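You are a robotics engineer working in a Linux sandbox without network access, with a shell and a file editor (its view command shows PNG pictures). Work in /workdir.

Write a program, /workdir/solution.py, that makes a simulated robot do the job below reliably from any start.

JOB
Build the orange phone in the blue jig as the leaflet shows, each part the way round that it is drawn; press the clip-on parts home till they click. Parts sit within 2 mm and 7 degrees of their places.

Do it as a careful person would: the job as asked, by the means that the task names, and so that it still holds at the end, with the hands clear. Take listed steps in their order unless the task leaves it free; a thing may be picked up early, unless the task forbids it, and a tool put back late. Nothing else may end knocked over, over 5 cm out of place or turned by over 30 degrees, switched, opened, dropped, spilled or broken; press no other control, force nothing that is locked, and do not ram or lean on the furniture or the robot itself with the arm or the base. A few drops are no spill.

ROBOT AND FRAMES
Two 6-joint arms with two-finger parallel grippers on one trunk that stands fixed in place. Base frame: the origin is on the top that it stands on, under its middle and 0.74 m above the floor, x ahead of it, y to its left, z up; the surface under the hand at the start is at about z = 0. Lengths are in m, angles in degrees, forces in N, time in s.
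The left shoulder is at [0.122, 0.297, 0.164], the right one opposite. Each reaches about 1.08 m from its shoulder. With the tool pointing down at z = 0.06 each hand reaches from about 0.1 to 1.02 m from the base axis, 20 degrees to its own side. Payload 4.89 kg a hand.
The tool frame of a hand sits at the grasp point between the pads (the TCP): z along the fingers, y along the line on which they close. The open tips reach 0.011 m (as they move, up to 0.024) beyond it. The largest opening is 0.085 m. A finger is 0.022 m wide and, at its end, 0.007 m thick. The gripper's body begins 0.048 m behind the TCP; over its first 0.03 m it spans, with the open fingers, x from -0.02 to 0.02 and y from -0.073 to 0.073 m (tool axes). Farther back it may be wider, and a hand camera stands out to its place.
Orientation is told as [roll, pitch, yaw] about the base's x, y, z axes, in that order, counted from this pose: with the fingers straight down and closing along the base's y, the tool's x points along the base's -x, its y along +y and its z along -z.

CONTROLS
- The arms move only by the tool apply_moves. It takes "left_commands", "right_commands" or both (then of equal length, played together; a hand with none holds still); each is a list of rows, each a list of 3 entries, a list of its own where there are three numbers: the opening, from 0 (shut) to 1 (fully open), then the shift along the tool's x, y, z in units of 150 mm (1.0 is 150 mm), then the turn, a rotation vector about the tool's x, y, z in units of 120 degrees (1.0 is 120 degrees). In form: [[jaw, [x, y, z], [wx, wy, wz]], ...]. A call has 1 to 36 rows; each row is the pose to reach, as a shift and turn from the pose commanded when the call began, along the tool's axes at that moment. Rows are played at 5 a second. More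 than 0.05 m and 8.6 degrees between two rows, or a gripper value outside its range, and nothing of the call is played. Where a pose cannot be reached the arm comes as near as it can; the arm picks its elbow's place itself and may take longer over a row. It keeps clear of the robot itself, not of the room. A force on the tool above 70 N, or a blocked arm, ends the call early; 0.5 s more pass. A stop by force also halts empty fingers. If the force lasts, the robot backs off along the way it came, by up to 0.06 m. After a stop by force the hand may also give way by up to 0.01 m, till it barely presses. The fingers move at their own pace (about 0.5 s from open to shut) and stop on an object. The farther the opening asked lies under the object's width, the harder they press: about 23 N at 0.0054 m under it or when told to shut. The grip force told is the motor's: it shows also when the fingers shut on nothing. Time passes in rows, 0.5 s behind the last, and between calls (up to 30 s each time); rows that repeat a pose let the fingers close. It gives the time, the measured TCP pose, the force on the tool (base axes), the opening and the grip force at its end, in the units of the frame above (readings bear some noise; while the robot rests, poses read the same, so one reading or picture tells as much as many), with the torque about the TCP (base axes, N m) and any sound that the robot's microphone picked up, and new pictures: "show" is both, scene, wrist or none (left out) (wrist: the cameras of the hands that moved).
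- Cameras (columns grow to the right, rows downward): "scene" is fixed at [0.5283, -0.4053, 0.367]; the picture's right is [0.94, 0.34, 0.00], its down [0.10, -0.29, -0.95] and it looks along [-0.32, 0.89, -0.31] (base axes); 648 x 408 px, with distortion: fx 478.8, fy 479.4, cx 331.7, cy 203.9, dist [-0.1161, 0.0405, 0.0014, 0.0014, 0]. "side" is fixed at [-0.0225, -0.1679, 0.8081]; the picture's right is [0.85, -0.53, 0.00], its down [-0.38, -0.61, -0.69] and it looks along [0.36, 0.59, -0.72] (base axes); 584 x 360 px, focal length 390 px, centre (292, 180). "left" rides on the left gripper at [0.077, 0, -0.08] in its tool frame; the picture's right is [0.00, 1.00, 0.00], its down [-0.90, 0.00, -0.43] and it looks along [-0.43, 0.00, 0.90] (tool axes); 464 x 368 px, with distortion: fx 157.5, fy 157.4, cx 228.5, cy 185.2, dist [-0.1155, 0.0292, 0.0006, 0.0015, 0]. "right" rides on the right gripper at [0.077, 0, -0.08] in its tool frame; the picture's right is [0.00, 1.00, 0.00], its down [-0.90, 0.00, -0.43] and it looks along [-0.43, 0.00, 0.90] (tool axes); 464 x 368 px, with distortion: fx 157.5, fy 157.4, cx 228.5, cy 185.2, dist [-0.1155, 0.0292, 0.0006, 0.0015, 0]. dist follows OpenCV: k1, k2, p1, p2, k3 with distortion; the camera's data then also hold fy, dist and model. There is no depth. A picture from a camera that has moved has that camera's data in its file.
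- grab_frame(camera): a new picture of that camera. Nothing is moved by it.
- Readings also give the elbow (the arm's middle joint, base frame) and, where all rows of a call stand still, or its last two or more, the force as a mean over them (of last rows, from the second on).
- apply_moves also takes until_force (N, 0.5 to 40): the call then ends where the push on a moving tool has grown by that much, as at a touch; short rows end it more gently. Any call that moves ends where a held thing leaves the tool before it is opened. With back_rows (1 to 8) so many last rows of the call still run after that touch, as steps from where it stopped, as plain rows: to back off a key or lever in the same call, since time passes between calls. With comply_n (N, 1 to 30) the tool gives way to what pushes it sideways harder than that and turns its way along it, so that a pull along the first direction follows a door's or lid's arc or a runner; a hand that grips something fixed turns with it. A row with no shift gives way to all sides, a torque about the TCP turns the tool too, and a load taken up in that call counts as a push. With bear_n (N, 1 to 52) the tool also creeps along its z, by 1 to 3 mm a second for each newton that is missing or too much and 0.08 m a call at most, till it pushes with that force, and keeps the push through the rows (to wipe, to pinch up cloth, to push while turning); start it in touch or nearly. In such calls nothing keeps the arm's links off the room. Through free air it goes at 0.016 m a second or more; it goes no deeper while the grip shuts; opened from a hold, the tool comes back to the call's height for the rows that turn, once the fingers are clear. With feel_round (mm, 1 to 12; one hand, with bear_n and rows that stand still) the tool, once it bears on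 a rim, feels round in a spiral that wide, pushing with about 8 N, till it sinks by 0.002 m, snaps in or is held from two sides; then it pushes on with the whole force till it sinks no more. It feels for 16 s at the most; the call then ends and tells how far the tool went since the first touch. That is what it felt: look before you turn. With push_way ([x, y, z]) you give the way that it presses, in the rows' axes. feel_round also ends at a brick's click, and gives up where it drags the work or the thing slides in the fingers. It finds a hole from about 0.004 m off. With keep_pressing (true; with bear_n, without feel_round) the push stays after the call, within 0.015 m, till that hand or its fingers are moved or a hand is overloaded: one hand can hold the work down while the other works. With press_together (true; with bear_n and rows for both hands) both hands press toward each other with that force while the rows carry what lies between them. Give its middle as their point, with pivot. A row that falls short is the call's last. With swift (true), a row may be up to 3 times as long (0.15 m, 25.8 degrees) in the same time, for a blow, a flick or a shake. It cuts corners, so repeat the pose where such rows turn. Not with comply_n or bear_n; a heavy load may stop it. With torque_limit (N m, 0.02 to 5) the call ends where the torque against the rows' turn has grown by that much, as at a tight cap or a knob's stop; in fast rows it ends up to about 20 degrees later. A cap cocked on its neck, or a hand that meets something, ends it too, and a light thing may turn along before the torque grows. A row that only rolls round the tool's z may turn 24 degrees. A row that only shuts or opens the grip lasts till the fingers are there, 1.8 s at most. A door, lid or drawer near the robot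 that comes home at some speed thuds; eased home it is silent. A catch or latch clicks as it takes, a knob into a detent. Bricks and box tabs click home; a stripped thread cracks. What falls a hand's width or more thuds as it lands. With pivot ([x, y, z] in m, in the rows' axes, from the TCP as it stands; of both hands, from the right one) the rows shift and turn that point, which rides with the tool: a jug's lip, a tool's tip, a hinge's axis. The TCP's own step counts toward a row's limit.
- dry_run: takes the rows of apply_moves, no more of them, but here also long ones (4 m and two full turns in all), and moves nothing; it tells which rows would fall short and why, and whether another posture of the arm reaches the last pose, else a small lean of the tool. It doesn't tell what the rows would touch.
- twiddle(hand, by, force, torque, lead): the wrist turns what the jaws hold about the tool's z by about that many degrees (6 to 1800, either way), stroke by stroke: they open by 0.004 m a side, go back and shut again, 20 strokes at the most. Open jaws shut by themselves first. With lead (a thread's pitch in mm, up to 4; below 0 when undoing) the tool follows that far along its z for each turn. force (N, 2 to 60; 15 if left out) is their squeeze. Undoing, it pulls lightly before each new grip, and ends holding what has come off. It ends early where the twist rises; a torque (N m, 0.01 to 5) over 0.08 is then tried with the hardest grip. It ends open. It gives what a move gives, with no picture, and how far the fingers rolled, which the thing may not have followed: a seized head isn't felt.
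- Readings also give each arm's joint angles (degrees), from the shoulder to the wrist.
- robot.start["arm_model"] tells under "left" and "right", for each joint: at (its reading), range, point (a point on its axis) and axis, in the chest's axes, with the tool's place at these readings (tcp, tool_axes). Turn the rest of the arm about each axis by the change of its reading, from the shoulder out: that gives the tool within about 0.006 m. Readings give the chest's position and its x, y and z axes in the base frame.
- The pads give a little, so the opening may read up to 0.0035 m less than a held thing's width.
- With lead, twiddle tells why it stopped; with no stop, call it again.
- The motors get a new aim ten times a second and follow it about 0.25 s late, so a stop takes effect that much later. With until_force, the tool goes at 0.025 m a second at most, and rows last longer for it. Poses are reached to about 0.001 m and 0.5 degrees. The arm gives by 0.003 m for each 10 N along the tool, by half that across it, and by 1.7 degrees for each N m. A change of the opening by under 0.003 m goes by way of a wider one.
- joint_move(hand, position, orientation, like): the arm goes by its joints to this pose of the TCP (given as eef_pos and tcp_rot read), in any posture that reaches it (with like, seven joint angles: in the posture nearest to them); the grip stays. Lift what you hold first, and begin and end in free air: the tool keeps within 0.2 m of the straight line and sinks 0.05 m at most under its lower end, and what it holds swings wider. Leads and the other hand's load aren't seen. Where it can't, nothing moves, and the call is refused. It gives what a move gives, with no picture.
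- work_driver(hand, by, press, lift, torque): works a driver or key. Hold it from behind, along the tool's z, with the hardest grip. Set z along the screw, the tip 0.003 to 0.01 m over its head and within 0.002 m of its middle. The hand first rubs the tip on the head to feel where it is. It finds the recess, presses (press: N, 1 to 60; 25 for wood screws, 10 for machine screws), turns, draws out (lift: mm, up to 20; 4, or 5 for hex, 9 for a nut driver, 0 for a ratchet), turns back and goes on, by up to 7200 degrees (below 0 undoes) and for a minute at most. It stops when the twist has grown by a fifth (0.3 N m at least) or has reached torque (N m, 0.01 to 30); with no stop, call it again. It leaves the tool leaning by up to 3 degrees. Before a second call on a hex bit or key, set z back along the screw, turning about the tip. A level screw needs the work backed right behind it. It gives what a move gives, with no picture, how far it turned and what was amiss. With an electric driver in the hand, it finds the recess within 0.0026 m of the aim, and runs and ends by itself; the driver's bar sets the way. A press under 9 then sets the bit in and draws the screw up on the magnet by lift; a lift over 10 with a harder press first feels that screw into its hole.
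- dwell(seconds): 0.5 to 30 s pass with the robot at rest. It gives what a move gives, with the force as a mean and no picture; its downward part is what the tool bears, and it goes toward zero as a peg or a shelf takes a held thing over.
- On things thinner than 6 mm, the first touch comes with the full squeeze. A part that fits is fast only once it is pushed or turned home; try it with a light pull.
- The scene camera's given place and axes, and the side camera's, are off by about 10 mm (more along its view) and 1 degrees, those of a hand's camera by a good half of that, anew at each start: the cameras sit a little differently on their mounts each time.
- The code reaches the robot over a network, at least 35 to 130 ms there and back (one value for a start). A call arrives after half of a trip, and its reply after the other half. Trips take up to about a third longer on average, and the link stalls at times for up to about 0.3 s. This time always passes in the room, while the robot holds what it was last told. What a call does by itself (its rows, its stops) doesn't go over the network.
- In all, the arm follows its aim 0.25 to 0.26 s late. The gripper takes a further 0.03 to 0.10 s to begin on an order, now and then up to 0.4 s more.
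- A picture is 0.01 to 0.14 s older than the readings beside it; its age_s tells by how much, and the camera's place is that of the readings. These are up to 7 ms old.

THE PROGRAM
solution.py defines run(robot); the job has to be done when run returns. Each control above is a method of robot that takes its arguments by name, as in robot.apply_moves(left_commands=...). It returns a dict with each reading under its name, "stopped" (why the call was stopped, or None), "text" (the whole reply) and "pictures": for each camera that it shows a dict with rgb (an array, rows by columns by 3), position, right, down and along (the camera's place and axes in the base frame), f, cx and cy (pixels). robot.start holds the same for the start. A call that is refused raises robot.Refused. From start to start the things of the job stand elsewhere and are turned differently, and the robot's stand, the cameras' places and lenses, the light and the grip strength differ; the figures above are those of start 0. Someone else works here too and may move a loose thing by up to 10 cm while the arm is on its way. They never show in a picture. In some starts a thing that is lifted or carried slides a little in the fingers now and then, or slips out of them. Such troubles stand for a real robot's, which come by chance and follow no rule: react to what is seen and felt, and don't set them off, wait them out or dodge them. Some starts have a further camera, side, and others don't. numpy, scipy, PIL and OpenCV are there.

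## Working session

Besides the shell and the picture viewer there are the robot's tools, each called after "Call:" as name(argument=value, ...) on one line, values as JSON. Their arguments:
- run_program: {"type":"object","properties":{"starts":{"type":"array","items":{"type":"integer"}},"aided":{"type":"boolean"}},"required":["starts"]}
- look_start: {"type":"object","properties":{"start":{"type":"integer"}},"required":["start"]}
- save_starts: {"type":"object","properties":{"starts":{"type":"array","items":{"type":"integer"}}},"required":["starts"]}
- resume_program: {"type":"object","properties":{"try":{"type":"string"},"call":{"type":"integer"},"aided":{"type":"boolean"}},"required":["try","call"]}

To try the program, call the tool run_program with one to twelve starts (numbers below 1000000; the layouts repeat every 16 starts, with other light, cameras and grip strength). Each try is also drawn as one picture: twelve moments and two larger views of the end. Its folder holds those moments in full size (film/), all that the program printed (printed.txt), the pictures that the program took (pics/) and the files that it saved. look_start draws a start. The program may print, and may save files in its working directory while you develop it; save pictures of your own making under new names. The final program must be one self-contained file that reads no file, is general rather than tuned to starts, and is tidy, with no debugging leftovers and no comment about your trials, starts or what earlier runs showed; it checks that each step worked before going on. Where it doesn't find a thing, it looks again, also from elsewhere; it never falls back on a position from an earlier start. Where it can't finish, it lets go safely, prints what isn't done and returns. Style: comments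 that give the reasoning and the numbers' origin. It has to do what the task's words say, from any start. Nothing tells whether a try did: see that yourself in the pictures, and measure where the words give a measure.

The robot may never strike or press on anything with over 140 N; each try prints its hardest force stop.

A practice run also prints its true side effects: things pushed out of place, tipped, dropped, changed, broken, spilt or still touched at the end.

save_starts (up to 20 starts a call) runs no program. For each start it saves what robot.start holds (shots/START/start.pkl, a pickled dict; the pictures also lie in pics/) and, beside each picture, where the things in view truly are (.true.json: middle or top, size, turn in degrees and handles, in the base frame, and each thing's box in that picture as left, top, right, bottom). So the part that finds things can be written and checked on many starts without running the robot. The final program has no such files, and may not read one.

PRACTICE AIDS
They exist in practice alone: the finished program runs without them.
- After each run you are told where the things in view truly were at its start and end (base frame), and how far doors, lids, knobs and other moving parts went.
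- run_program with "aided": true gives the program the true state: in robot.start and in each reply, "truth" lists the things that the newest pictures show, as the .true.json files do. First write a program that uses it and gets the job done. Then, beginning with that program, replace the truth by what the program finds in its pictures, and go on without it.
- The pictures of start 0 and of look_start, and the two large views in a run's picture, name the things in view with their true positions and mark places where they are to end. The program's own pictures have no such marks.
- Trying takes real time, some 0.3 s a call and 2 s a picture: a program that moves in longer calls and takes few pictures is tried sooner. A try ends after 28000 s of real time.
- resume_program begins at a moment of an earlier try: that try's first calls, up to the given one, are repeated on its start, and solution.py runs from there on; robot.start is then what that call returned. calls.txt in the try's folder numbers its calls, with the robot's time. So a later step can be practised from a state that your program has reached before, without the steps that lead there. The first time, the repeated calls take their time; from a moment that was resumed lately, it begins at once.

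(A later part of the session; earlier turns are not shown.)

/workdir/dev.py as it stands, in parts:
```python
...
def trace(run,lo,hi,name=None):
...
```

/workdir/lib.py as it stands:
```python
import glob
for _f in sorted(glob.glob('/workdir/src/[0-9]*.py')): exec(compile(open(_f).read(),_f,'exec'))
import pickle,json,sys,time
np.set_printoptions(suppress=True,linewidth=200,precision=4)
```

View /workdir/v/a.png

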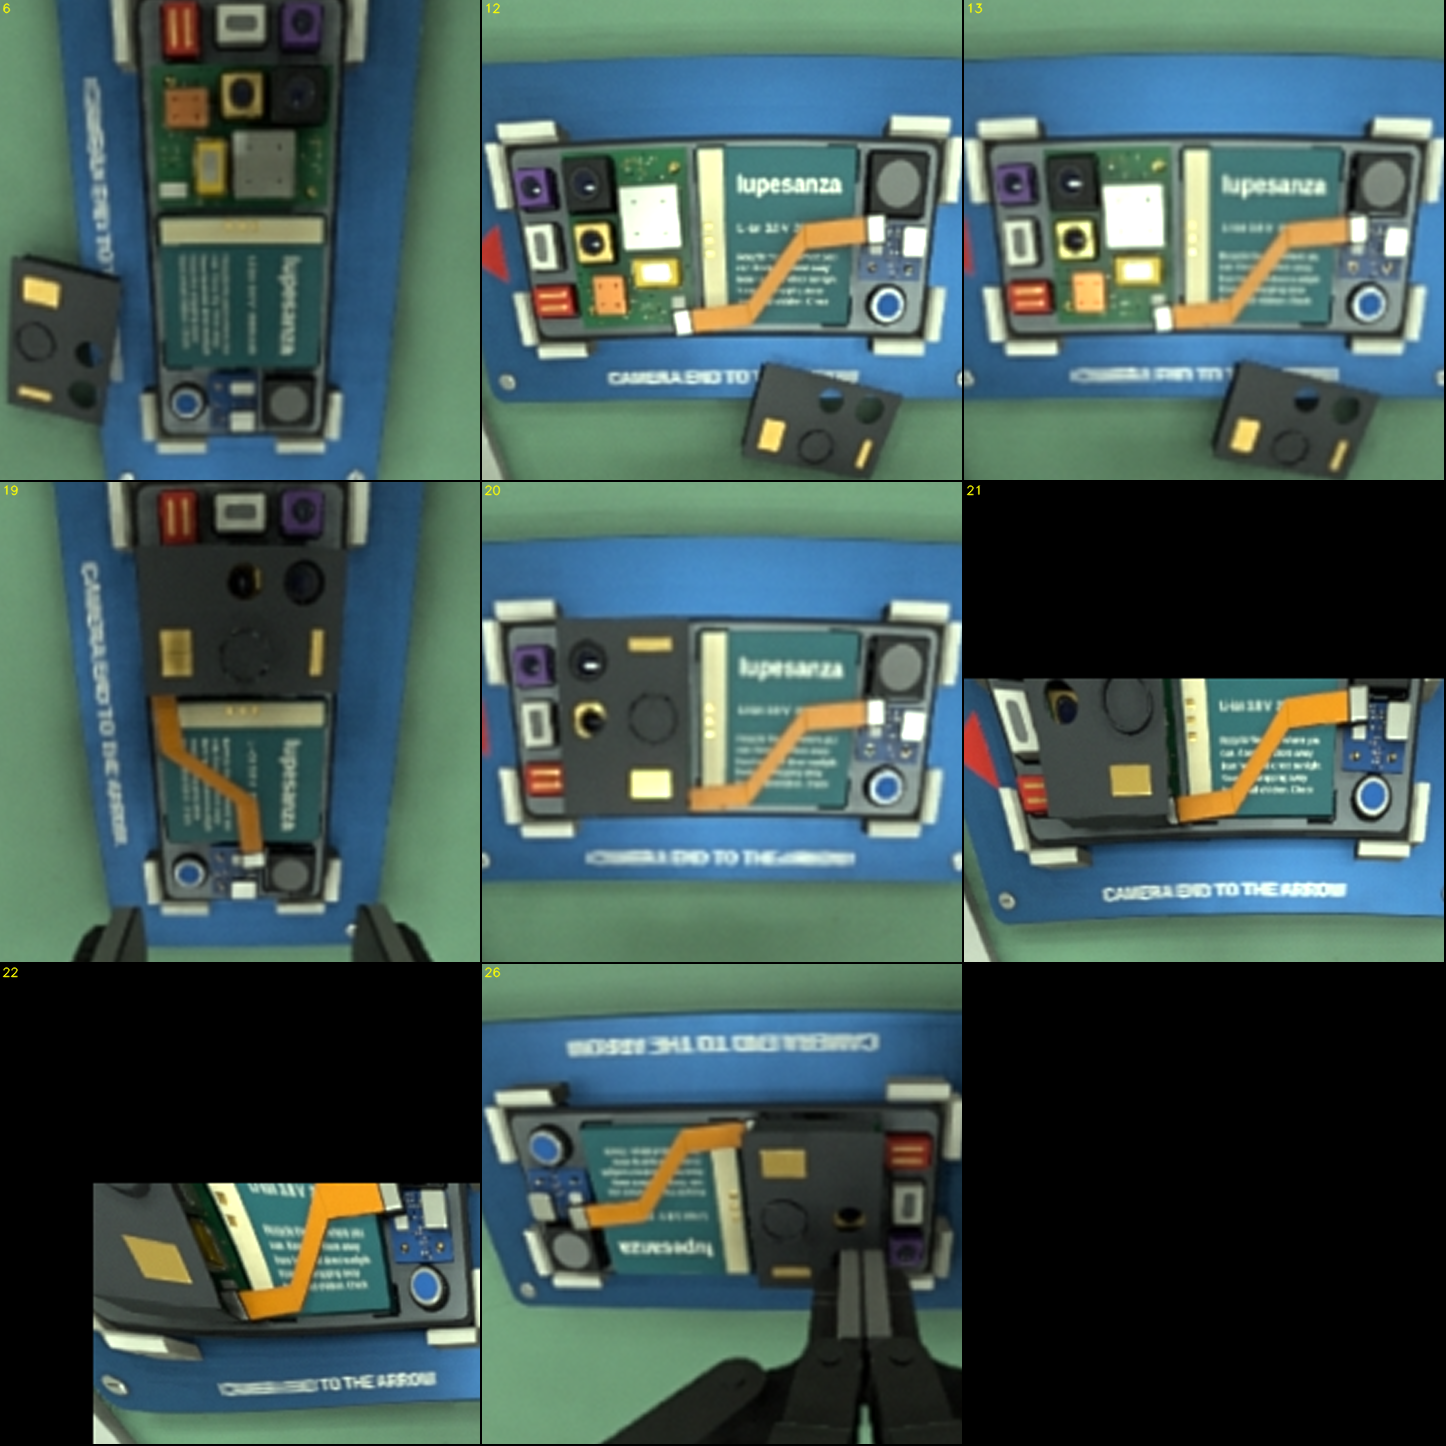

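```bash
cd /workdir && for r in runs/030_* runs/031_* runs/042_* runs/045_*; do awk -v r=$(basename $r) '/^== battery/{f=1} /^== link strip/{f=0} f&&/grip s|down \[|placed|press [0-9]/{s=s" | "$0} END{gsub(/ +/," ",s); gsub(/feel False play 4.0/,"",s); gsub(/cost [-0-9.]+ ferry False/,"",s); gsub(/f 1[0-9.]+ \[[^]]*\]/,"",s); print r, s}' $r/log.txt; done | cut -c1-330 | sed 's/expl [0-9.]*; phone \[[^]]*\] [-0-9.]* //' 
```

```text
030_start36  | down [-0.01 -0.15 4.61] [-0.18 -0.36 1.33] [] | placed [ 0.12 -0.02] 0.9 [] | T placed [-0.8 0.5 -1.6] yaw 1 tilt 0 | press 4N: 0.64 [] | press 9N: 0.44 ['snap'] | press 4N: 0.44 ['snap'] | press 9N: 0.24 ['snap']
030_start37 
030_start38  | down [ 0.27 -0.44 4.42] [-0.18 -0.12 1.53] [] | placed [-0.14 0.38] 1.2 [] | T placed [ 0.3 0.5 -1.6] yaw 1 tilt 0 | press 5N: -0.10 [] | press 10N: -0.40 ['snap'] | press 4N: -0.20 ['snap'] | press 9N: -0.40 ['snap']
030_start40  | down [ 0.25 -0.43 3.91] [-0.09 -0.11 1.48] [] | placed [-0.29 0.21] 1.5 [] | T placed [-0.8 0.5 -1.6] yaw 1 tilt 0 | press 5N: 0.30 [] | press 9N: -0.00 ['snap'] | press 5N: 0.10 ['snap'] | press 9N: -0.00 ['snap']
030_start43  | down [-0.65 0.69 4.11] [-0.05 -0.1 1.3 ] [] | placed [-0.05 0.15] 0.6 [] | T placed [-0.8 0.5 -1.6] yaw 1 tilt 0 | press 4N: 0.19 [] | press 9N: -0.11 ['snap'] | press 5N: -0.21 ['snap'] | press 10N: -0.41 ['snap']
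030_start44  | down [ 0.36 -0.43 0.31] [0.16 0. 0.81] [] | down [0.3 0.16 4.91] [-0.08 -0.19 1.49] [] | placed [0.04 0.07] 1.6 [] | T placed [ 0.3 0.5 -1.6] yaw 2 tilt 0
030_start45  | down [ 0.5 -0.22 4.1 ] [-0.02 -0.17 1.61] [] | placed [-0.22 0.18] -0.0 [] | T placed [-0.8 0.5 -1.6] yaw 0 tilt 0 | press 4N: 0.50 [] | press 9N: 0.20 ['snap'] | press 5N: 0.30 ['snap'] | press 10N: 0.10 ['snap']
030_start47 
031_start48 
031_start49  | down [0.08 0.06 4.27] [-0.29 -0.01 1.47] [] | placed [0.06 0.05] 1.2 [] | T placed [ 0.3 0.5 -1.6] yaw 1 tilt 0 | press 4N: 0.08 [] | press 9N: -0.12 ['snap'] | press 4N: 0.18 ['snap'] | press 10N: -0.12 ['snap']
031_start50 
031_start51 
031_start52  | down [0.21 0.51 4.4 ] [-0.27 -0.1 1.68] [] | placed [ 0.06 -0.1 ] 0.9 [] | T placed [ 0.3 0.5 -1.6] yaw 1 tilt 0 | press 5N: 0.10 [] | press 9N: -0.00 ['snap'] | press 4N: 0.10 ['snap'] | press 10N: -0.20 ['snap']
031_start53  | down [-0.17 0.36 4.85] [ 0.03 -0.08 1.29] [] | placed [0.44 0.1 ] 0.6 [] | T placed [ 0.3 0.5 -1.6] yaw 1 tilt 0 | press 4N: 0.11 [] | press 9N: -0.19 ['snap'] | press 4N: 0.21 ['snap'] | press 9N: 0.01 ['snap']
031_start55  | down [-0.12 -0.1 4.67] [ 0.07 -0.41 1.53] [] | placed [0.27 0. ] 0.9 [] | T placed [ 0.3 0.5 -1.6] yaw 1 tilt 0 | press 5N: -0.05 ['snap'] | press 9N: 0.15 ['snap'] | press 4N: 0.15 ['snap'] | press 9N: 0.05 ['snap']
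031_start57  | down [ 0.18 -0.53 5.01] [-0.26 -0.36 1.43] [] | placed [-0.13 0.5 ] 1.2 [] | T placed [-0.8 0.5 -1.6] yaw 1 tilt 0 | press 5N: 0.26 ['snap'] | press 9N: 0.16 ['snap'] | press 4N: 0.36 ['snap'] | press 9N: 0.16 ['snap']
031_start58  | down [0.36 0.12 4.91] [-0.21 -0.06 1.47] [] | placed [0.15 0.22] 0.8 [] | T placed [ 0.3 0.5 -1.6] yaw 1 tilt 0 | press 4N: 0.08 ['snap'] | press 9N: -0.02 ['snap'] | press 5N: 0.18 ['snap'] | press 9N: -0.02 ['snap']
031_start60  | down [0.06 0.28 4.11] [-0.02 -0.21 1.36] [] | placed [0.14 0.26] 1.2 [] | T placed [ 0.3 0.5 -1.6] yaw 1 tilt 0 | press 5N: -0.27 ['snap'] | press 9N: -0.37 ['snap'] | press 4N: -0.27 ['snap'] | press 9N: -0.47 ['snap']
031_start62 
031_start63 
042_start82  | grip s0 c0 l0>0  tips -1.6 up 0.0 short 4.9  right: w 0.7  | down [-0.15 -0.33 4.5 ] [ 0.23 -0.41 1.63] [] | placed [0.19 0.11] 0.4 [] | T placed [ 0.3 0.5 -1.6] yaw 0 tilt 0 | press 4N: 0.27 [] | press 9N: 0.07 ['snap'] | press 5N: 0.17 ['snap'] | press 9N: 0.07 ['snap']
042_start83  | grip s0 c180 l0>0  tips -1.6 up 0.0 short 4.9  right: w 0.4 f 21.0 [ 0. -0.11 0.46] | down [-0.23 -0.02 4.95] [ 0.03 -0.39 1.43] [] | placed [-0.06 0.31] 1.2 [] | T placed [ 0.3 0.5 -1.6] yaw 1 tilt 0 | press 4N: 0.40 [] | press 9N: 0.20 ['snap'] | press 5N: 0.60 ['snap'] | press
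042_start84  | grip s0 c180 l0>0  tips -1.6 up 0.0 short 4.9  left: w 0.4  | down [-0.26 0.04 4.5 ] [-0.34 -0.33 1.5 ] [] | placed [0.32 0.11] 1.1 [] | T placed [ 0.3 0.5 -1.6] yaw 1 tilt 0 | press 5N: 0.09 [] | press 9N: -0.11 ['snap'] | press 5N: 0.19 ['snap'] | press 10N: -0.01 ['snap']
042_start85  | grip s0 c180 l0>0  tips -1.6 up 0.0 short 4.9  left: w 0.2  | down [0.02 0.54 4.17] [-0.24 -0.09 1.26] [] | placed [0.15 0.51] -0.4 [] | T placed [ 0.3 0.5 -1.6] yaw 0 tilt 0 | press 4N: 0.06 [] | press 10N: -0.24 ['snap'] | press 4N: 0.16 ['snap'] | press 9N: -0.14 ['snap']
042_start86  | grip s0 c0 l0>0  tips -1.6 up 0.0 short 4.9  left: w 0.5 f 25.1 [ 0.05 -0.24 0.34] | down [0.2 0.05 5.18] [-0.21 -0.04 1.66] [] | placed [-0.08 -0.05] 1.5 [] | T placed [ 0.3 0.5 -1.6] yaw 1 tilt 0 | press 5N: 0.43 [] | press 9N: 0.23 ['snap'] | press 4N: 0.33 ['snap'] | press 9
042_start87 
042_start88  | grip s0 c180 l0>0  tips -1.6 up 0.0 short 4.9  right: w 0.4 f 22.9 [-0.07 0.23 0.41] | down [-0.01 0.01 4.53] [ 0.04 -0.29 1.61] [] | placed [ 0.28 -0.09] 4.7 [] | T placed [ 0.3 0.5 -1.6] yaw 5 tilt 0 | press 5N: 0.09 ['snap'] | press 9N: -0.11 ['snap'] | press 4N: -0.01 ['snap
042_start89  | grip s0 c0 l0>0  tips -1.6 up 0.0 short 4.9  right: w 0.7  | down [ 0.03 -0.15 4.4 ] [-0.18 -0.27 1.24] [] | placed [0.08 0.17] 0.4 [] | T placed [ 0.3 0.5 -1.6] yaw 0 tilt 0 | press 4N: 0.43 [] | press 9N: 0.23 ['snap'] | press 5N: 0.23 ['snap'] | press 9N: 0.13 ['snap']
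042_start90  | grip s0 c180 l0>0  tips -1.6 up 0.0 short 4.9  left: w 0.4  | down [-0.05 0.1 4.43] [-0.45 -0.01 1.53] [] | placed [-0.02 0.2 ] 1.2 [] | T placed [-0.7 0.5 -1.6] yaw 1 tilt 0 | press 5N: 0.38 [] | press 9N: 0.18 ['snap'] | press 5N: 0.18 ['snap'] | press 9N: -0.02 ['snap']
042_start91  | grip s0 c180 l0>0  tips -1.6 up 0.0 short 4.9  right: w 0.2 f 25.1 [-0.25 -0.15 0.44] | down [-0.27 -0.17 4.41] [-0.15 -0.3 1.43] [] | placed [ 0.17 -0.04] 1.7 [] | T placed [ 0.3 0.5 -1.6] yaw 1 tilt 0 | press 4N: 0.12 [] | press 9N: -0.08 ['snap'] | press 4N: 0.12 ['snap'] | pr
042_start92  | grip s0 c180 l0>0  tips -1.6 up 0.0 short 4.9  left: w 0.2  | down [ 0.27 -0.76 5.07] [-0.16 -0.13 1.63] [] | placed [-0.16 0.11] 1.3 [] | T placed [ 0.3 0.5 -1.6] yaw 1 tilt 0 | press 5N: 0.19 [] | press 9N: -0.01 ['snap'] | press 4N: 0.09 ['snap'] | press 9N: -0.11 ['snap']
042_start93 
045_start100  | grip s0 c180 l0>0  tips -1.6 up 0.0 short 4.9  left: w 0.6 f 21.3 [ 0.1 -0.05 0.15] | down [ 0.49 -0.06 4.48] [-0.39 -0.07 1.62] [] | placed [ 0.08 -0.05] 1.1 [] | T placed [-0.8 0.5 -1.6] yaw 1 tilt 0 | press 4N: 0.41 [] | press 10N: 0.11 [1] | press 4N: 0.31 [1] | press 10N: 0.
045_start101  | grip s0 c180 l0>0  tips -1.6 up 0.0 short 4.9  left: w 0.5 f 22.3 [ 0.07 -0.22 0.31] | down [-0.02 -0.17 4.23] [-0.2 -0.17 1.73] [] | placed [0.35 0.39] 1.1 [] | T placed [ 0.3 0.5 -1.6] yaw 1 tilt 0 | press 4N: 0.54 [] | press 9N: 0.24 [1] | press 4N: 0.44 [1] | press 9N: 0.24 
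045_start102  | grip s0 c180 l0>0  tips -1.6 up 0.0 short 4.9  left: w 0.7  | down [ 0.1 -0.11 4.67] [-0.19 -0.01 1.26] [] | placed [0.24 0.46] 0.7 [] | T placed [ 0.3 0.5 -1.6] yaw 1 tilt 0 | press 5N: 0.53 [] | press 9N: 0.23 [1] | press 5N: 0.33 [1] | press 9N: 0.13 [1]
045_start103  | grip s0 c0 l0>0  tips -1.6 up 0.0 short 4.9  left: w 0.3 f 21.5 [-0.24 0.01 0.1 ] | down [0.73 0.06 4.68] [ 0.12 -0.18 1.18] [] | placed [0.11 0.18] 1.4 [] | T placed [-0.7 0.5 -1.6] yaw 1 tilt 0 | press 5N: 0.23 [1] | press 9N: -0.07 [1] | press 4N: 0.43 [1] | press 9N: 0.23 [
045_start104  | grip s0 c180 l0>0  tips -1.6 up 0.0 short 4.9  right: w 0.9 f 24.4 [-0.02 -0.08 0.27] | down [0.31 0.02 4.47] [-0.13 -0.14 1.63] [] | placed [-0.02 -0.02] 0.9 [] | T placed [ 0.3 0.5 -1.6] yaw 1 tilt 0 | press 5N: 0.44 [] | press 8N: 0.24 [1] | press 4N: 0.44 [1] | press 9N: 0.3
045_start105  | grip s0 c0 l0>0  tips -1.6 up 0.0 short 4.9  right: w 0.5  | down [-0.1 0.47 4.28] [ 0.01 -0.15 1.44] [] | placed [-0.27 0.16] 1.0 [] | T placed [-0.8 0.5 -1.6] yaw 1 tilt 0 | press 5N: 0.01 [1] | press 9N: -0.09 [1] | press 4N: 0.01 [1] | press 9N: -0.19 [1]
045_start94  | grip s0 c0 l0>0  tips -1.6 up 0.0 short 4.9  left: w 0.9  | down [0.32 0.04 4.42] [-0.11 -0.34 1.62] [] | placed [0.39 0.4 ] 0.8 [] | T placed [ 0.3 0.5 -1.6] yaw 0 tilt 0 | press 5N: -0.06 [1] | press 10N: -0.46 [1] | press 4N: -0.06 [1] | press 9N: -0.36 [1]
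045_start95  | grip s0 c0 l0>0  tips -1.6 up 0.0 short 4.9  left: w 0.7  | down [-0.45 0. 4.33] [-0.25 0.09 1.36] [] | placed [ 0.34 -0.35] 6.4 [] | T placed [ 0.3 0.5 -1.6] yaw 6 tilt 0 | press 3N: 0.40 [] | press 9N: -0.30 [1] | press 4N: 0.10 [1] | press 9N: -0.10 [1]
045_start96  | grip s0 c0 l0>0  tips -1.6 up 0.0 short 4.9  left: w 0.2 f 20.1 [ 0.17 -0.1 0.25] | down [0.28 0.1 4.16] [0.03 0.04 1.41] [] | placed [0.2 0.3] 1.4 [] | T placed [ 0.3 0.5 -1.6] yaw 1 tilt 0 | press 4N: -0.01 [1] | press 9N: -0.11 [1] | press 4N: 0.19 [1] | press 9N: -0.01 [1]
045_start97  | grip s0 c180 l0>0  tips -1.6 up 0.0 short 4.9  left: w -0.1  | down [ 0.2 -0.31 4.63] [-0.14 -0.2 1.24] [] | placed [-0.17 0.11] 1.6 [] | T placed [-0.8 0.5 -1.6] yaw 2 tilt 0 | press 5N: 0.47 [] | press 9N: 0.07 [1] | press 4N: 0.47 [1] | press 9N: 0.27 [1]
045_start98  | grip s0 c0 l0>0  tips -1.6 up 0.0 short 4.9  right: w 0.3 f 23.7 [0.03 0.2 0.29] | down [-0.14 0.42 4.4 ] [-0.13 -0.28 1.34] [] | placed [ 0.23 -0.28] -1.7 [] | T placed [-0.8 -0.5 -1.6] yaw -2 tilt 0 | press 5N: 0.17 [] | press 9N: 0.07 [1] | press 5N: 0.37 [1] | press 9N: 0.27 
045_start99  | grip s0 c180 l0>0  tips -1.6 up 0.0 short 4.9  right: w 0.6  | down [0.06 0.33 3.98] [-0.09 -0.2 1.31] [] | placed [-0.04 -0.08] 1.6 [] | T placed [ 0.3 0.5 -1.6] yaw 2 tilt 0 | press 4N: 0.27 [1] | press 9N: 0.07 [1] | press 5N: -0.13 [1] | press 9N: -0.23 [1]
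```

```bash
cd /workdir && python3 -c "
from dev import *
trace('045_start95',662,694,'link strip')
"
```

```text
662 l 9 {} t1114.1 [441.9 116.7  80.2] w0.0 f26.1 [0.1 0.1 0.1] rel [ 0.  -1.4 67.2] yaw -90 tilt 0 
663 l 3 {} t1115.3 [442.5 117.7  44.3] w0.0 f26.8 [ 0.  -0.1  0.1] rel [-0.6 -0.4 31.3] yaw -90 tilt 0 
664 l 1 {'show': 'wrist'} t1116.5 [442.5 117.7  44.4] w78.3 f0.1 [-0.4 -0.1 -0.3] rel [-0.6 -0.4 31.4] yaw -90 tilt 0 
665 l 2 {'until_force': 5} t1117.8 [442.9 117.6  26.9] w78.3 f0.0 [-0.7  0.3  0. ] rel [-0.9 -0.5 13.9] yaw -90 tilt 0 
666 l 2 {} t1119.0 [442.8 117.6  27.1] w70.2 f15.5 [-1.   0.7  1.3] rel [-0.8 -0.5 14.1] yaw -90 tilt 1 
667 l 5 {} t1120.6 [443.  117.5  31.2] w70.2 f15.3 [ 0.1  0.3 -0.2] rel [-1.  -0.6 14.2] yaw -90 tilt 1 
668 l 3 {} t1121.8 [442.8 118.1  51.2] w70.2 f14.8 [ 0.1 -0.4  0.3] rel [-0.9 -0.  14.2] yaw -90 tilt 1 
669 l 1 {'show': 'wrist'} t1122.5 [442.7 118.2  50.9] w70.2 f15.3 [ 0.2 -0.5  0.2] rel [-0.8  0.1 13.9] yaw -90 tilt 1 
670 l 1 {} t1123.3 [442.7 118.3  53.6] w70.2 f15.1 [-0.8  0.2  0.7] rel [-0.8  0.2 13.6] yaw -90 tilt 1 
671 l 13 {} t1126.5 [319.  -81.3  57.4] w70.2 f15.1 [0.8 0.1 0.3] rel [-1.  -0.3 13.4] yaw -90 tilt 0 
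672 l 1 {'show': 'wrist'} t1127.3 [319.1 -81.1  57.3] w70.2 f14.4 [-0.2 -0.4  0.6] rel [-1.1 -0.2 14.3] yaw -90 tilt 0 
673 l 2 {'until_force': 5} t1128.4 [320.6 -81.5  46. ] w70.2 f14.6 [-0.4 -0.3  0.9] rel [-0.6  0.6 14. ] yaw -90 tilt 1 
674 l 1 {} t1129.2 [320.5 -81.5  46.1] w70.2 f14.8 [0.6 0.8 0.3] rel [-0.5 -0.4 14.1] yaw -90 tilt 1 
675 l 1 {} t1130.0 [320.5 -81.5  46.1] w70.2 f15.2 [ 0.8  0.  -0.3] rel [-0.5 -0.4 14.1] yaw -90 tilt 1 
676 l 1 {} t1130.7 [319.6 -81.7  47.2] w70.2 f14.7 [-0.1 -0.5  0.7] rel [-0.6 -0.6 14.2] yaw -90 tilt 1 
677 l 1 {} t1131.5 [319.7 -81.6  46.1] w70.2 f15.0 [ 0.3 -0.1 -0.4] rel [-0.7 -0.5 14.1] yaw -90 tilt 1 
678 l 16 {'bear_n': 2} t1135.3 [319.5 -81.5  42.7] w70.2 f14.7 [-1.   0.3  2.5] rel [-0.5  0.6 13.7] yaw -90 tilt 1 
679 l 1 {} t1136.6 [319.4 -81.6  41.6] w73.1 f0.3 [-0.4  0.   0.6] rel [ 0.6  0.4 15.6] yaw -84 tilt 0 
680 l 3 {} t1137.7 [320.5 -81.5  61.5] w73.1 f0.0 [ 0.2 -0.4 -0.7] rel [-0.5  0.4 35.5] yaw -84 tilt 0 
681 l 4 {} t1139.1 [238.6 -82.3  81.3] w73.1 f0.1 [0.3 0.2 0.3] rel [81.3 -0.2 55.4] yaw -84 tilt 0 
682 l 1 {'show': 'wrist'} t1139.9 [239.  -82.4  81.1] w73.1 f0.1 [-0.4  0.  -0.7] rel [81.  -0.3 55.1] yaw -84 tilt 0 
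683 l 5 {} t1141.7 [ 330.2 -113.2   67.6] w0.0 f26.8 [0.1 0.  0.1] rel [-10.3 -31.1  41.7] yaw -84 tilt 0 
684 l 2 {'until_force': 5} t1142.8 [ 330.4 -113.5   55.1] w0.0 f26.6 [0.1 0.2 0.4] rel [-10.6 -31.4  29.2] yaw -84 tilt 0 
685 l 13 {'bear_n': 2} t1145.9 [ 330.4 -113.8   51. ] w0.0 f25.9 [-0.3 -0.8  1.4] rel [-10.6 -31.7  25.1] yaw -84 tilt 1 
686 l 4 {'bear_n': 5} t1147.3 [ 330.6 -113.9   50.3] w0.0 f22.9 [-0.1  0.4  3.8] rel [-10.8 -31.8  24.3] yaw -84 tilt 2 
687 l 4 {'bear_n': 10} t1148.7 [ 330.8 -113.6   49.6] w0.0 f23.2 [-1.8  3.  10.2] rel [-11.  -31.5  24.7] yaw -84 tilt 1 
688 l 3 {} t1149.9 [ 329.5 -113.4   65.9] w0.0 f27.0 [-0.6  0.3  0.3] rel [ -9.7 -31.3  40.9] yaw -84 tilt 0 
689 l 4 {} t1151.3 [302.8 -49.   66.1] w0.0 f26.8 [0.  0.1 0.1] rel [17.1 32.9 41.2] yaw -84 tilt 0 
690 l 2 {'until_force': 5} t1152.4 [302.9 -49.6  53.8] w0.0 f26.4 [-0.3 -0.5 -0.9] rel [17.  32.4 28.9] yaw -84 tilt 0 
691 l 13 {'bear_n': 2} t1155.5 [303.2 -49.6  50.1] w0.0 f23.8 [-0.7 -0.4  2.5] rel [16.7 32.4 25.2] yaw -84 tilt 0 
692 l 4 {'bear_n': 5} t1156.9 [303.2 -49.7  50. ] w0.0 f22.9 [-0.5  2.   3.7] rel [16.7 32.3 25.1] yaw -84 tilt 0 
693 l 4 {'bear_n': 10} t1158.3 [303.2 -49.8  49.8] w0.0 f22.7 [-1.3  1.4  8.9] rel [16.7 32.2 24.9] yaw -84 tilt 1 
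694 l 3 {} t1159.5 [303.9 -48.5  66.1] w0.0 f26.4 [ 0.4 -0.9 -0.4] rel [16.  33.5 41.2] yaw -84 tilt 0 
```

```bash
cd /workdir && cat src/50_rig.py && cat devwrap.py x_res.py x_drop.py
```

```text
# ----------------------------------------------------------------------------------------------
# Moving the hands
# ----------------------------------------------------------------------------------------------
FULL_OPENING, FINGER_HALF_WIDTH, FINGER_THICKNESS = 0.085, 0.011, 0.007
TRAVEL_HEIGHT = 0.08    # of the TCP: the tips then clear the jig and the trays
LEEWAY = 0.014          # they may be that much lower
HEADROOM = 0.009        # a part is carried only this far over the highest thing, so that it cannot fall far
BRISK, GENTLE = 0.2, 0.1    # m/s, with empty fingers and with a part in them
SCATTER = 0.0045        # the arm stops about 0.001 m from its aim, and hardly ever this far
GIVE = 0.0003           # the arm gives by this many m for each N along the tool
CLICKS = {"snap": 1, "pop": -1}     # the sounds of a clip that takes, and of one that lets go


class Hand:
    """One arm with its gripper and camera. Lengths are in m and in the base frame."""

    def __init__(self, rig, side):
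        self.rig, self.side = rig, side
        self.mount = Mount()
        self.jaw = min(rig.reply[side + "_gripper_width"], FULL_OPENING)      # the opening asked for
        self.bias = np.zeros(3)
        self.aim = self.tool                                                  # the pose commanded
        self.load = []                                                        # balls round what it holds
        # The two arms' readings differ by about 1 mm, so each keeps its own measure of bench and phone.
        self.bench, self.phone = 0.0, None

    def reading(self, name):
        return self.rig.reply[f"{self.side}_{name}"]

    @property
    def other(self):
        return self.rig.hands[OTHER[self.side]]

    @property
    def opening(self):
        return self.reading("gripper_width")

    @property
    def tool(self):
        turn = Rotation.from_euler("xyz", self.reading("tcp_rot"), degrees=True).as_matrix()
        return Frame(self.reading("eef_pos") + self.bias, turn @ DOWN)

    @property
    def force(self):
        return np.array(self.rig.reply.get(self.side + "_mean force", self.reading("force")))

    @property
    def hull(self):
        return hand_hull(max(self.opening, self.jaw), self.load)

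    @property
    def balls(self):
        return posture(self.side, [self.tool], self.hull)[0][0]

    def take_in(self, picture):
        """The view of a picture taken at rest. Parts are measured by the camera's stated place, so the
        TCP reading, which is up to some mm off that, is shifted to agree with it."""
        view = View(picture, self.mount, self.side, self.opening)
        miss = view.tool.p - self.tool.p
        miss *= 1.0 if np.linalg.norm(miss) > 0.6 * MM else 0.5
        self.bias, self.aim = self.bias + miss, self.aim.shifted(miss)
        return view

    def look(self):
        self.hold(show="wrist")
        return self.take_in(self.rig.reply["pictures"][self.side])

    def play(self, steps, jaws=None, **options):
        """One call of apply_moves; steps are frames relative to the pose commanded at its start."""
        rows = [[jaw / FULL_OPENING, np.round(s.p / 0.15, 7).tolist(), np.round(turn_of(s.R) / 120, 7).tolist()]
                for s, jaw in zip(steps, jaws or [self.jaw] * len(steps))]
        try:
            self.rig.reply = self.rig.robot.apply_moves(**{self.side + "_commands": rows}, **options)
        except self.rig.robot.Refused as refusal:
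            raise Trouble(f"a move is refused: {refusal}") from refusal
        heard = "".join(line for line in self.rig.reply["text"].splitlines() if line.startswith("heard:"))
        self.rig.clicks += [CLICKS[sound] for sound in heard.replace(",", " ").split() if sound in CLICKS]
        return self.rig.reply["stopped"]

    def hold(self, rows=1, **options):
        return self.play([Frame()] * rows, **options)

    def rows(self, tools, **options):
        """Moves through these tool frames. The arm stops a little off what is commanded, anew at each
        move, so the commanded pose is kept track of and only drawn slowly toward the readings."""
        back = self.aim.inverse()
        stopped = self.play([back @ tool for tool in tools], **options)
        miss = offset(self.tool, tools[-1])
        lost = stopped or np.linalg.norm(miss[:3]) > SCATTER or np.linalg.norm(miss[3:]) > 0.02
        self.aim = self.tool if lost else nudged(tools[-1], 0.3 * miss)
        return stopped

    def settle(self, goal, within, turn=0.35):
        """Asks for a pose again and again until the arm happens to stop near enough to it.

        within: mm along the pads, across them and in height; turn: degrees.
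        """
        axes = np.array([np.cross(goal.R[:, 1], UP), goal.R[:, 1], UP])
        for attempt in range(60):
            miss, slack = offset(self.tool, goal), 1 + attempt / 25
            square = np.degrees(np.abs(miss[3:]).max()) <= turn * slack
            if square and np.all(np.abs(axes @ miss[:3]) <= np.multiply(within, MM * slack)):
                return
            if self.force[2] > 6 or self.rows([Frame(goal.p, self.aim.R if square else goal.R)]):
                break
        raise Trouble(f"the {self.side} hand does not come to rest at {goal.p.round(3)}")

    def bear(self, force, rows):
        """Creeps straight down until it pushes with this force. Rows that stand still keep it on its line."""
        stopped = self.hold(rows, bear_n=force, push_way=(-self.aim.R[2]).tolist())
        self.aim = self.tool.shifted([0, 0, -self.force[2] * GIVE])
        return stopped

    def lower(self, goal, way=UP, early=1.2 * MM):
        """The last stretch down to a tool frame, slowly and ready to stop at a touch.

        Returns the frame to work at: the goal, or just over a floor that came at most this much early.
        """
        stopped = self.rows([goal.shifted(0.005 * way), goal], until_force=5)
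        miss = self.tool.p - goal.p
        if stopped:
            self.aim = goal.shifted(miss @ way * way)       # after a touch the commanded pose stays on its line
        if (miss @ way > early or "held thing" in stopped) if stopped else np.linalg.norm(miss) > SCATTER:
            raise Trouble(f"the {self.side} hand stays {np.linalg.norm(miss) / MM:.0f} mm short: {stopped or 'not stopped'}")
        return self.aim.shifted(0.5 * MM * way) if stopped else goal

    def rise(self, height, way=UP):
        start = self.aim
        return self.rows([start.shifted(part * height * way) for part in (0.15, 0.5, 1)])

    def follow(self, path):
        """Runs along a path from blend or find_path, easing in and out."""
        tools, last = [], path[0]
        for index, tool in enumerate(path[1:], 1):
            # Path frames are 0.01 m and 2 degrees apart; rows may be 0.05 m and 8.6 degrees.
            limit = min((GENTLE if self.load else BRISK) / 5, 0.015 * (1 + len(tools)), 0.01 + 0.005 * (len(path) - index))
            if (index == len(path) - 1 or np.linalg.norm(path[index + 1].p - last.p) > limit
                    or np.linalg.norm(turn_of(last.R.T @ path[index + 1].R)) > 7.2):
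                tools.append(tool)
                last = tool
        while tools:
            chunk, tools = tools[:22], tools[22:]
            stopped = self.rows(chunk)
            if stopped:
                # It backs off along the way it came, so that it does not go on leaning on what it met.
                reached = np.argmin([np.linalg.norm(offset(tool, self.tool) * [1, 1, 1, 0.3, 0.3, 0.3]) for tool in path])
                if reached and "held thing" not in stopped:
                    self.rows(path[:reached][:-6:-1])
                raise Trouble(f"the {self.side} arm was stopped on its way: {stopped}")
            miss = self.tool.inverse() @ chunk[-1]
            if np.linalg.norm(miss.p) > 0.008 or np.linalg.norm(turn_of(miss.R)) > 1.3:
                raise Trouble(f"the {self.side} arm fell short of {chunk[-1].p.round(3)}")

    def room_for(self, tools, opening=None):
        """For each tool frame the gap to the room and to the other arm's base, which cannot make way."""
        hull = self.hull if opening is None else hand_hull(opening)
        return clearance(self.rig.room, self.side, tools, hull, self.other.balls[BASE])

    def path_to(self, goal):
        return find_path(self.rig.room, self.side, self.tool, goal, self.hull, self.other.balls)

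    def go(self, goal, then=()):
        """Goes to a tool frame by a clear path. The other arm makes way for it, and for the frames to come."""
        wanted = posture(self.side, [goal, *then], self.hull)[0]
        path = ball_gap(wanted, self.other.balls[BASE.stop:]).min() > SHY + MARGIN and self.path_to(goal)
        if not path:
            free_run = find_path(self.rig.room, self.side, self.tool, goal, self.hull, self.other.balls[BASE])
            if not free_run:
                raise Trouble(f"no clear way for the {self.side} arm to {goal.p.round(3)}")
            for park in self.other.parks(wanted, posture(self.side, free_run[::-5], self.hull)[0])[:12]:
                parked = posture(self.other.side, [park], self.other.hull)[0][0]
                path = self.other.path_to(park) and find_path(self.rig.room, self.side, self.tool, goal, self.hull, parked)
                if path:
                    self.other.follow(self.other.path_to(park))
                    break
            else:
                raise Trouble(f"the {self.other.side} arm cannot make way for the other")
        self.follow(path)

    def travel(self, goal, then=()):
        """Goes from one low place to another, by way of the travel height unless they are near each other."""
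        start = self.tool
        if np.linalg.norm(goal.p - start.p) > 0.09 or np.linalg.norm(turn_of(start.R.T @ goal.R)) > 15:
            for end in (start, goal):
                lack, leeway = TRAVEL_HEIGHT - end.p[2], LEEWAY + MM
                if self.load:
                    tips = [[s * FINGER_HALF_WIDTH, 0, fingertip(self.opening)] for s in BOTH]
                    lack, leeway = self.rig.highest + HEADROOM - end([*tips, *np.array(self.load)[:, :3]])[:, 2].min(), 2 * MM
                if lack > leeway:
                    self.go(end.shifted(lack * UP), [goal, *then])
        self.go(goal, then)

    def vantages(self, point, distance, way=UP, yaw=None):
        """Tool frames from which the camera sees a point from about this way and distance: (cost, frame),
        cheapest first. The tool turns little, or to the yaw given."""
        start = (self.tool.yaw + 180) if yaw is None else yaw
        ways = [way, UP] + [turn_z(a) @ [np.sin(b), 0, np.cos(b)] for a in range(0, 360, 45) for b in (0.35, 0.65)]
        camera, options = (STATED_CAMERA @ self.mount.error).p, []
        for turn in range(-180, 180, 30):
            for lean in (0, 20, -20):
                axes = tool_frame([0, 0, 0], start + turn, (0, lean, 0)).R
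                for other in ways:
                    x, y, z = -other @ axes
                    tool = Frame(point + distance * other - axes @ camera, axes)
                    # The point must lie between the fingertips and the picture's edge.
                    if -0.5 < x / z < 0.25 and abs(y / z) < 0.7:
                        tool.p[2] = max(tool.p[2], TRAVEL_HEIGHT - LEEWAY * (not self.load))
                        cost = 6 * np.linalg.norm(other - way) + abs(lean) / 20 + abs(turn) / (90 if yaw is None else 30)
                        options.append((cost, tool))
        options.sort(key=lambda option: option[0])
        for first in range(0, len(options), 12):
            batch = options[first:first + 12]
            yield from (option for option, gap in zip(batch, self.room_for([tool for _, tool in batch])) if gap > MARGIN)

    def parks(self, *others):
        """Tool frames in which this arm is out of the other's way, best first.

        others: the other arm's balls in the poses that it has to reach, and in those that it may pass.
        """
        roll = np.clip(posture(self.side, [self.tool])[3][0], -90, 90)
        parks = [polar_tool(self.side, heading, reach, z, roll) for heading in range(-120, 106, 15)
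                 for reach in (0.22, 0.32, 0.45) for z in (0.3, 0.45, 0.62)]
        parks = [park for park, gap in zip(parks, clearance(self.rig.room, self.side, parks, self.hull)) if gap > 0.025]
        gaps = np.array([[ball_gap(balls, own[BASE.stop:]).min() for balls in others]
                         for own in posture(self.side, parks, self.hull)[0]])
        costs = 0.02 * np.linalg.norm([park.p - self.tool.p for park in parks], axis=1) - np.minimum(gaps, 0.12).mean(1)
        return [parks[index] for index in np.argsort(costs) if gaps[index, 0] > SHY + MARGIN]

    def set_jaw(self, *openings):
        """Takes the fingers to each of these openings in turn."""
        jaws = np.clip(openings, 0, FULL_OPENING).tolist()
        self.jaw = jaws[-1]
        self.hold(len(jaws), jaws=jaws)


class Rig:
    """The robot, its latest reply and what is known of the room."""

    def __init__(self, robot):
        self.robot, self.reply, self.room, self.clicks = robot, robot.start, Room(), []
        self.hands = {side: Hand(self, side) for side in SIDE}
        self.highest = 0.027        # of the things on the bench: the back cover with one end on a tray

    def look_at(self, point, distance, way=UP, yaw=None, hands=None):
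        """A view of a point, by the hand that gets the best one with the least ado; None if none can."""
        offers = []
        for hand in hands or self.hands.values():
            for cost, tool in islice(hand.vantages(np.asarray(point), distance, way, yaw), 3):
                offers.append((cost + 2 * np.linalg.norm(tool.p - hand.tool.p), hand, tool))
        for _, hand, tool in sorted(offers, key=lambda offer: offer[0]):
            try:
                hand.travel(tool)
                return hand.look()
            except Trouble as trouble:
                print(f"  looking from elsewhere: {trouble}")
        return None


import pickle, time, sys, builtins, traceback
np.set_printoptions(suppress=True, linewidth=200, precision=2)
TAG, CALLS, RESUME = ['survey'], [0], None
_LOGF = open('log.txt', 'a')
def print(*a, **k):
    builtins.print(*a, file=_LOGF, flush=True)
def say(*a):
    builtins.print(*a); print(*a)
_take_in = Hand.take_in
def _logged(self, picture):
    f = sys._getframe(1); names = []
    while f and len(names) < 5: names.append(f.f_code.co_name); f = f.f_back
    pic = dict(picture); pic['rgb'] = cv2.imencode('.png', np.asarray(picture['rgb'], np.uint8))[1]
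    entry = dict(tag=TAG[0], by=names, side=self.side, opening=self.opening, pic=pic, mount=(self.mount.error.p, self.mount.error.R), time=self.rig.reply['time_s'])
    with open('views.pkl', 'ab') as fh: pickle.dump(entry, fh)
    return _take_in(self, picture)
Hand.take_in = _logged
class Counting:
    def __init__(self, robot): self._r = robot; self.start = robot.start; self.Refused = robot.Refused
    def __getattr__(self, name):
        def call(**kw):
            CALLS[0] += 1
            r = getattr(self._r, name)(**kw)
            with open('replies.pkl', 'ab') as fh: pickle.dump((CALLS[0], TAG[0], kw, {k: v for k, v in r.items() if k not in ('pictures', 'text')}), fh)
            odd = [l for l in r['text'].splitlines() if not l.startswith(('time_s', 'left_', 'right_', 'chest', 'head pan', 'stops so far', 'hardest press', 'heard: snap')) and 'joints allow' not in l and 'as much as was asked' not in l]
            if odd: print('   >>', CALLS[0], ' / '.join(odd)[:300])
            return r
        return call
_rig_init = Rig.__init__
Rig.__init__ = lambda self, robot: _rig_init(self, Counting(robot))
def checkpoint(name, finder, built):
    rig = finder.rig
    st = dict(calls=CALLS[0], built=[p.name for p in built], room=rig.room.solids, jig=(finder.jig.p, finder.jig.R),
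              leads={p.name: l for p, l in finder.leads.items()}, walls=(finder.side_wall, finder.back_wall, finder.leaflet.p, finder.leaflet.R),
              hands={s: dict(mount=(h.mount.error.p, h.mount.error.R), bench=h.bench, phone=(h.phone.p, h.phone.R), bias=h.bias, jaw=h.jaw, aim=(h.aim.p, h.aim.R)) for s, h in rig.hands.items() if h.phone})
    try: allst = pickle.load(open('ck.pkl', 'rb'))
    except FileNotFoundError: allst = {}
    allst[name] = st; pickle.dump(allst, open('ck.pkl', 'wb')); print(f'== {name}: call {CALLS[0]} t {rig.reply["time_s"]:.0f} cpu {time.process_time():.0f}')
def restore(robot, run, name):
    st = pickle.load(open(f'/workdir/runs/{run}/ck.pkl', 'rb'))[name]; CALLS[0] = st['calls']
    rig = Rig(robot); finder = Finder.__new__(Finder); finder.rig = rig; finder.jig = Frame(*st['jig']); rig.room.solids = st['room']
    finder.side_wall, finder.back_wall = st['walls'][:2]; finder.leaflet = Frame(*st['walls'][2:]); finder.overview = []; finder.known = {}
    for s, d in st['hands'].items():
        h = rig.hands[s]; h.mount.error = Frame(*d['mount']); h.mount.known = True; h.bench = d['bench']; h.phone = Frame(*d['phone']); h.bias = d['bias']; h.jaw = d['jaw']; h.aim = Frame(*d['aim'])
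    with open(f'/workdir/runs/{run}/views.pkl', 'rb') as fh:
        for _ in range(16):
            e = pickle.load(fh); pic = dict(e['pic']); pic['rgb'] = cv2.imdecode(pic['rgb'], 1)
            finder.overview.append(View(pic, rig.hands[e['side']].mount, e['side'], e['opening']))
    finder.built = [p for p in PARTS if p.name in st['built']]; rig.clicks = [1] * sum(p.clips for p in finder.built); finder.relief = Relief(finder.built); finder.upset = finder.astray = False; finder.record = None; rig.highest = max([rig.highest] + [JIG_PAD * MM + p.place.p[2] + p.shape.height for p in finder.built])
    finder.wanted = [p for p in PARTS if p not in finder.built]; finder.leads = {p: st['leads'][p.name] for p in finder.wanted}
    return finder
def true_thing(rig, name):
    tr = rig.reply.get('truth') or []; tr = tr.get('things', tr) if isinstance(tr, dict) else tr
    t = [t for t in tr if t['name'].endswith(name.replace('camera cover', 'bezel'))]
    return t[0] if t else None
_hold, _seat, _fit_in, _recognise, _set_down = Fitter.check_hold, Fitter.check_seat, Fitter.fit_in, Finder.recognise, Fitter.set_down
def _hold2(self, plan):
    hand, held = plan.hand, self.held
    try: return _hold(self, plan)
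    finally:
        t = true_thing(self.rig, self.part.name)
        if t: print('      T in hand', ((hand.tool @ held).inverse()(t['centre']) * 1e3).round(1), f"yaw {wrap(t['yaw'] - (hand.tool @ held).yaw, self.part.symmetry or 1):.0f} tilt {t.get('tilt')}")
def _seat2(self, hand, view):
    try: return _seat(self, hand, view)
    finally:
        t = true_thing(self.rig, self.part.name); f = true_thing(self.rig, 'phone frame')
        if t and f:
            F = Frame(f['centre'], turn_z(f['yaw']))
            print('      T placed', ((F.inverse()(t['centre']) - self.part.place.p) * 1e3).round(1), f"yaw {wrap(t['yaw'] - f['yaw']):.0f} tilt {t.get('tilt')}")
def _recognise2(self, hand, views, part, point):
    t = true_thing(self.rig, part.name)
    if t: print('      T lies', (np.array(t['centre']) * 1e3).round(1), f"yaw {t['yaw']} tilt {t.get('tilt')} z {t.get('foot_top_z')} asked {(point[:2] * 1e3).round()} jig {(self.jig.inverse()(t['centre'])[:2] * 1e3).round()} call {CALLS[0]}")
    with open('looks.pkl', 'ab') as fh: pickle.dump(dict(name=part.name, time=self.rig.reply['time_s'], point=point, true=t, upset=self.upset, astray=self.astray, built=len(self.built), side=hand.side, bench=hand.bench, phone=(hand.phone.p, hand.phone.R), call=CALLS[0], all=self.rig.reply.get('truth')), fh)
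    return _recognise(self, hand, views, part, point)
DROP, RNG, OUT = dict(rate=0.0, only=None, span=(0, 1.15), lean=0.6, last=None), [None], []
def _set_down2(self, plan, goal, hover, seating=False):
    rng, hand = RNG[0], plan.hand
    if seating and not hasattr(self, 'dropped') and (not DROP['only'] or self.part.name in DROP['only']) and rng.random() < DROP['rate']:
        tool = goal @ self.held.inverse(); tips = [[s * FINGER_HALF_WIDTH, 0, fingertip(hand.opening)] for s in BOTH]
        up = lambda t: t.shifted(max(0, self.rig.highest + HEADROOM - t([*tips, *np.array(hand.load)[:, :3]])[:, 2].min()) * UP)
        over = up(tool.shifted((hover + 0.012) * UP)); hand.go(up(hand.tool), [tool, over]); path = hand.path_to(over)
        if path:
            self.dropped = True
            k = int(np.clip(rng.uniform(*DROP['span']) * len(path), 1, len(path)))
            hand.follow(path[:k]) if k > 1 else None
            way = unit(np.r_[path[-1].p[:2] - path[0].p[:2], 0] + 1e-9) if k < len(path) else unit(np.r_[rng.normal(size=2), 0]) * 0.5
            if not self.part.long and rng.random() < DROP['lean']:
                leaned = hand.aim @ Frame(R=turn_by([0, -np.sign(plan.lean + 1e-3 * rng.normal()) * rng.uniform(15, 35), 0])); leaned = up(leaned)
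                p = hand.path_to(leaned)
                if p: hand.follow(p)
            start, shut = hand.aim, hand.jaw; steps = [start.shifted(way * d) for d in (0.005, 0.015, 0.028, 0.03)]
            if min(hand.room_for(steps)) < 0.003: steps = [start] * 4
            hand.rows(steps, jaws=[shut, shut, min(shut + 0.012, 0.085), min(shut + 0.012, 0.085)]); hand.set_jaw(shut)
            print(f'  INJECT {self.part.name} at {(hand.tool.p * 1e3).round()} call {CALLS[0]}')
            raise Trouble('injected slip')
    return _set_down(self, plan, goal, hover, seating)
def _fit_in2(self):
    if not self.finder.built and not RESUME: checkpoint('jig', self.finder, [])
    TAG[0] = self.part.name
    ok = _fit_in(self)
    checkpoint(self.part.name, self.finder, self.finder.built + [self.part] * bool(ok))
    if hasattr(self, 'dropped') or not ok: OUT.append(f"{self.part.name} {len(self.planner.tried)}{'' if ok else ' FAILED'}")
    if self.part.name == DROP['last']: raise Trouble('enough')
    return ok
Fitter.check_hold, Fitter.check_seat, Fitter.fit_in, Finder.recognise, Fitter.set_down = _hold2, _seat2, _fit_in2, _recognise2, _set_down2
_run = run
def run(robot):
    RNG[0] = np.random.default_rng(int(robot.start['pictures']['left']['rgb'].sum()) if robot.start.get('pictures', {}).get('left') else 1)
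    try:
        if RESUME:
            finder = restore(robot, *RESUME[:2])
            if RESUME[2:]:
                finder.upset = finder.astray = True; finder.record = None; finder.newcomers = lambda part: iter(())
                finder.leads[finder.wanted[0]] = [(np.array([*RESUME[2], SEARCH_LEVEL]), 0.0)]
                for h in finder.rig.hands.values(): h.aim = h.tool; h.jaw = min(h.opening, FULL_OPENING)
            while finder.wanted and (hand := Fitter(finder).fit_in()): finder.tick_off(hand)
            withdraw(finder.rig); print('Not done:', [p.name for p in finder.wanted])
        else: _run(robot)
    except Exception: say(traceback.format_exc()[-900:])
    lines = open('log.txt').read().splitlines(); names = tuple('  ' + p.name + ':' for p in PARTS)
    odd = [l[:150] for l in lines if (l.startswith(names + ('stopping',)) and not DROP['rate']) or 'leant' in l or 'to be found' in l]
    builtins.print('\n'.join(odd[:8] + ['; '.join(OUT)] + lines[-1:]))
import os
_s = os.getcwd().split('start')[-1].split('_')[0]
RESUME, DROP['last'] = {'87': (('042_start87', 'card reader', (0.310, 0.252)), 'copper shield'),
                        '93': (('042_start93', 'wide camera'), 'square shield')}[_s]
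DROP.update(rate=0.12, span=(0, 0.85))
```

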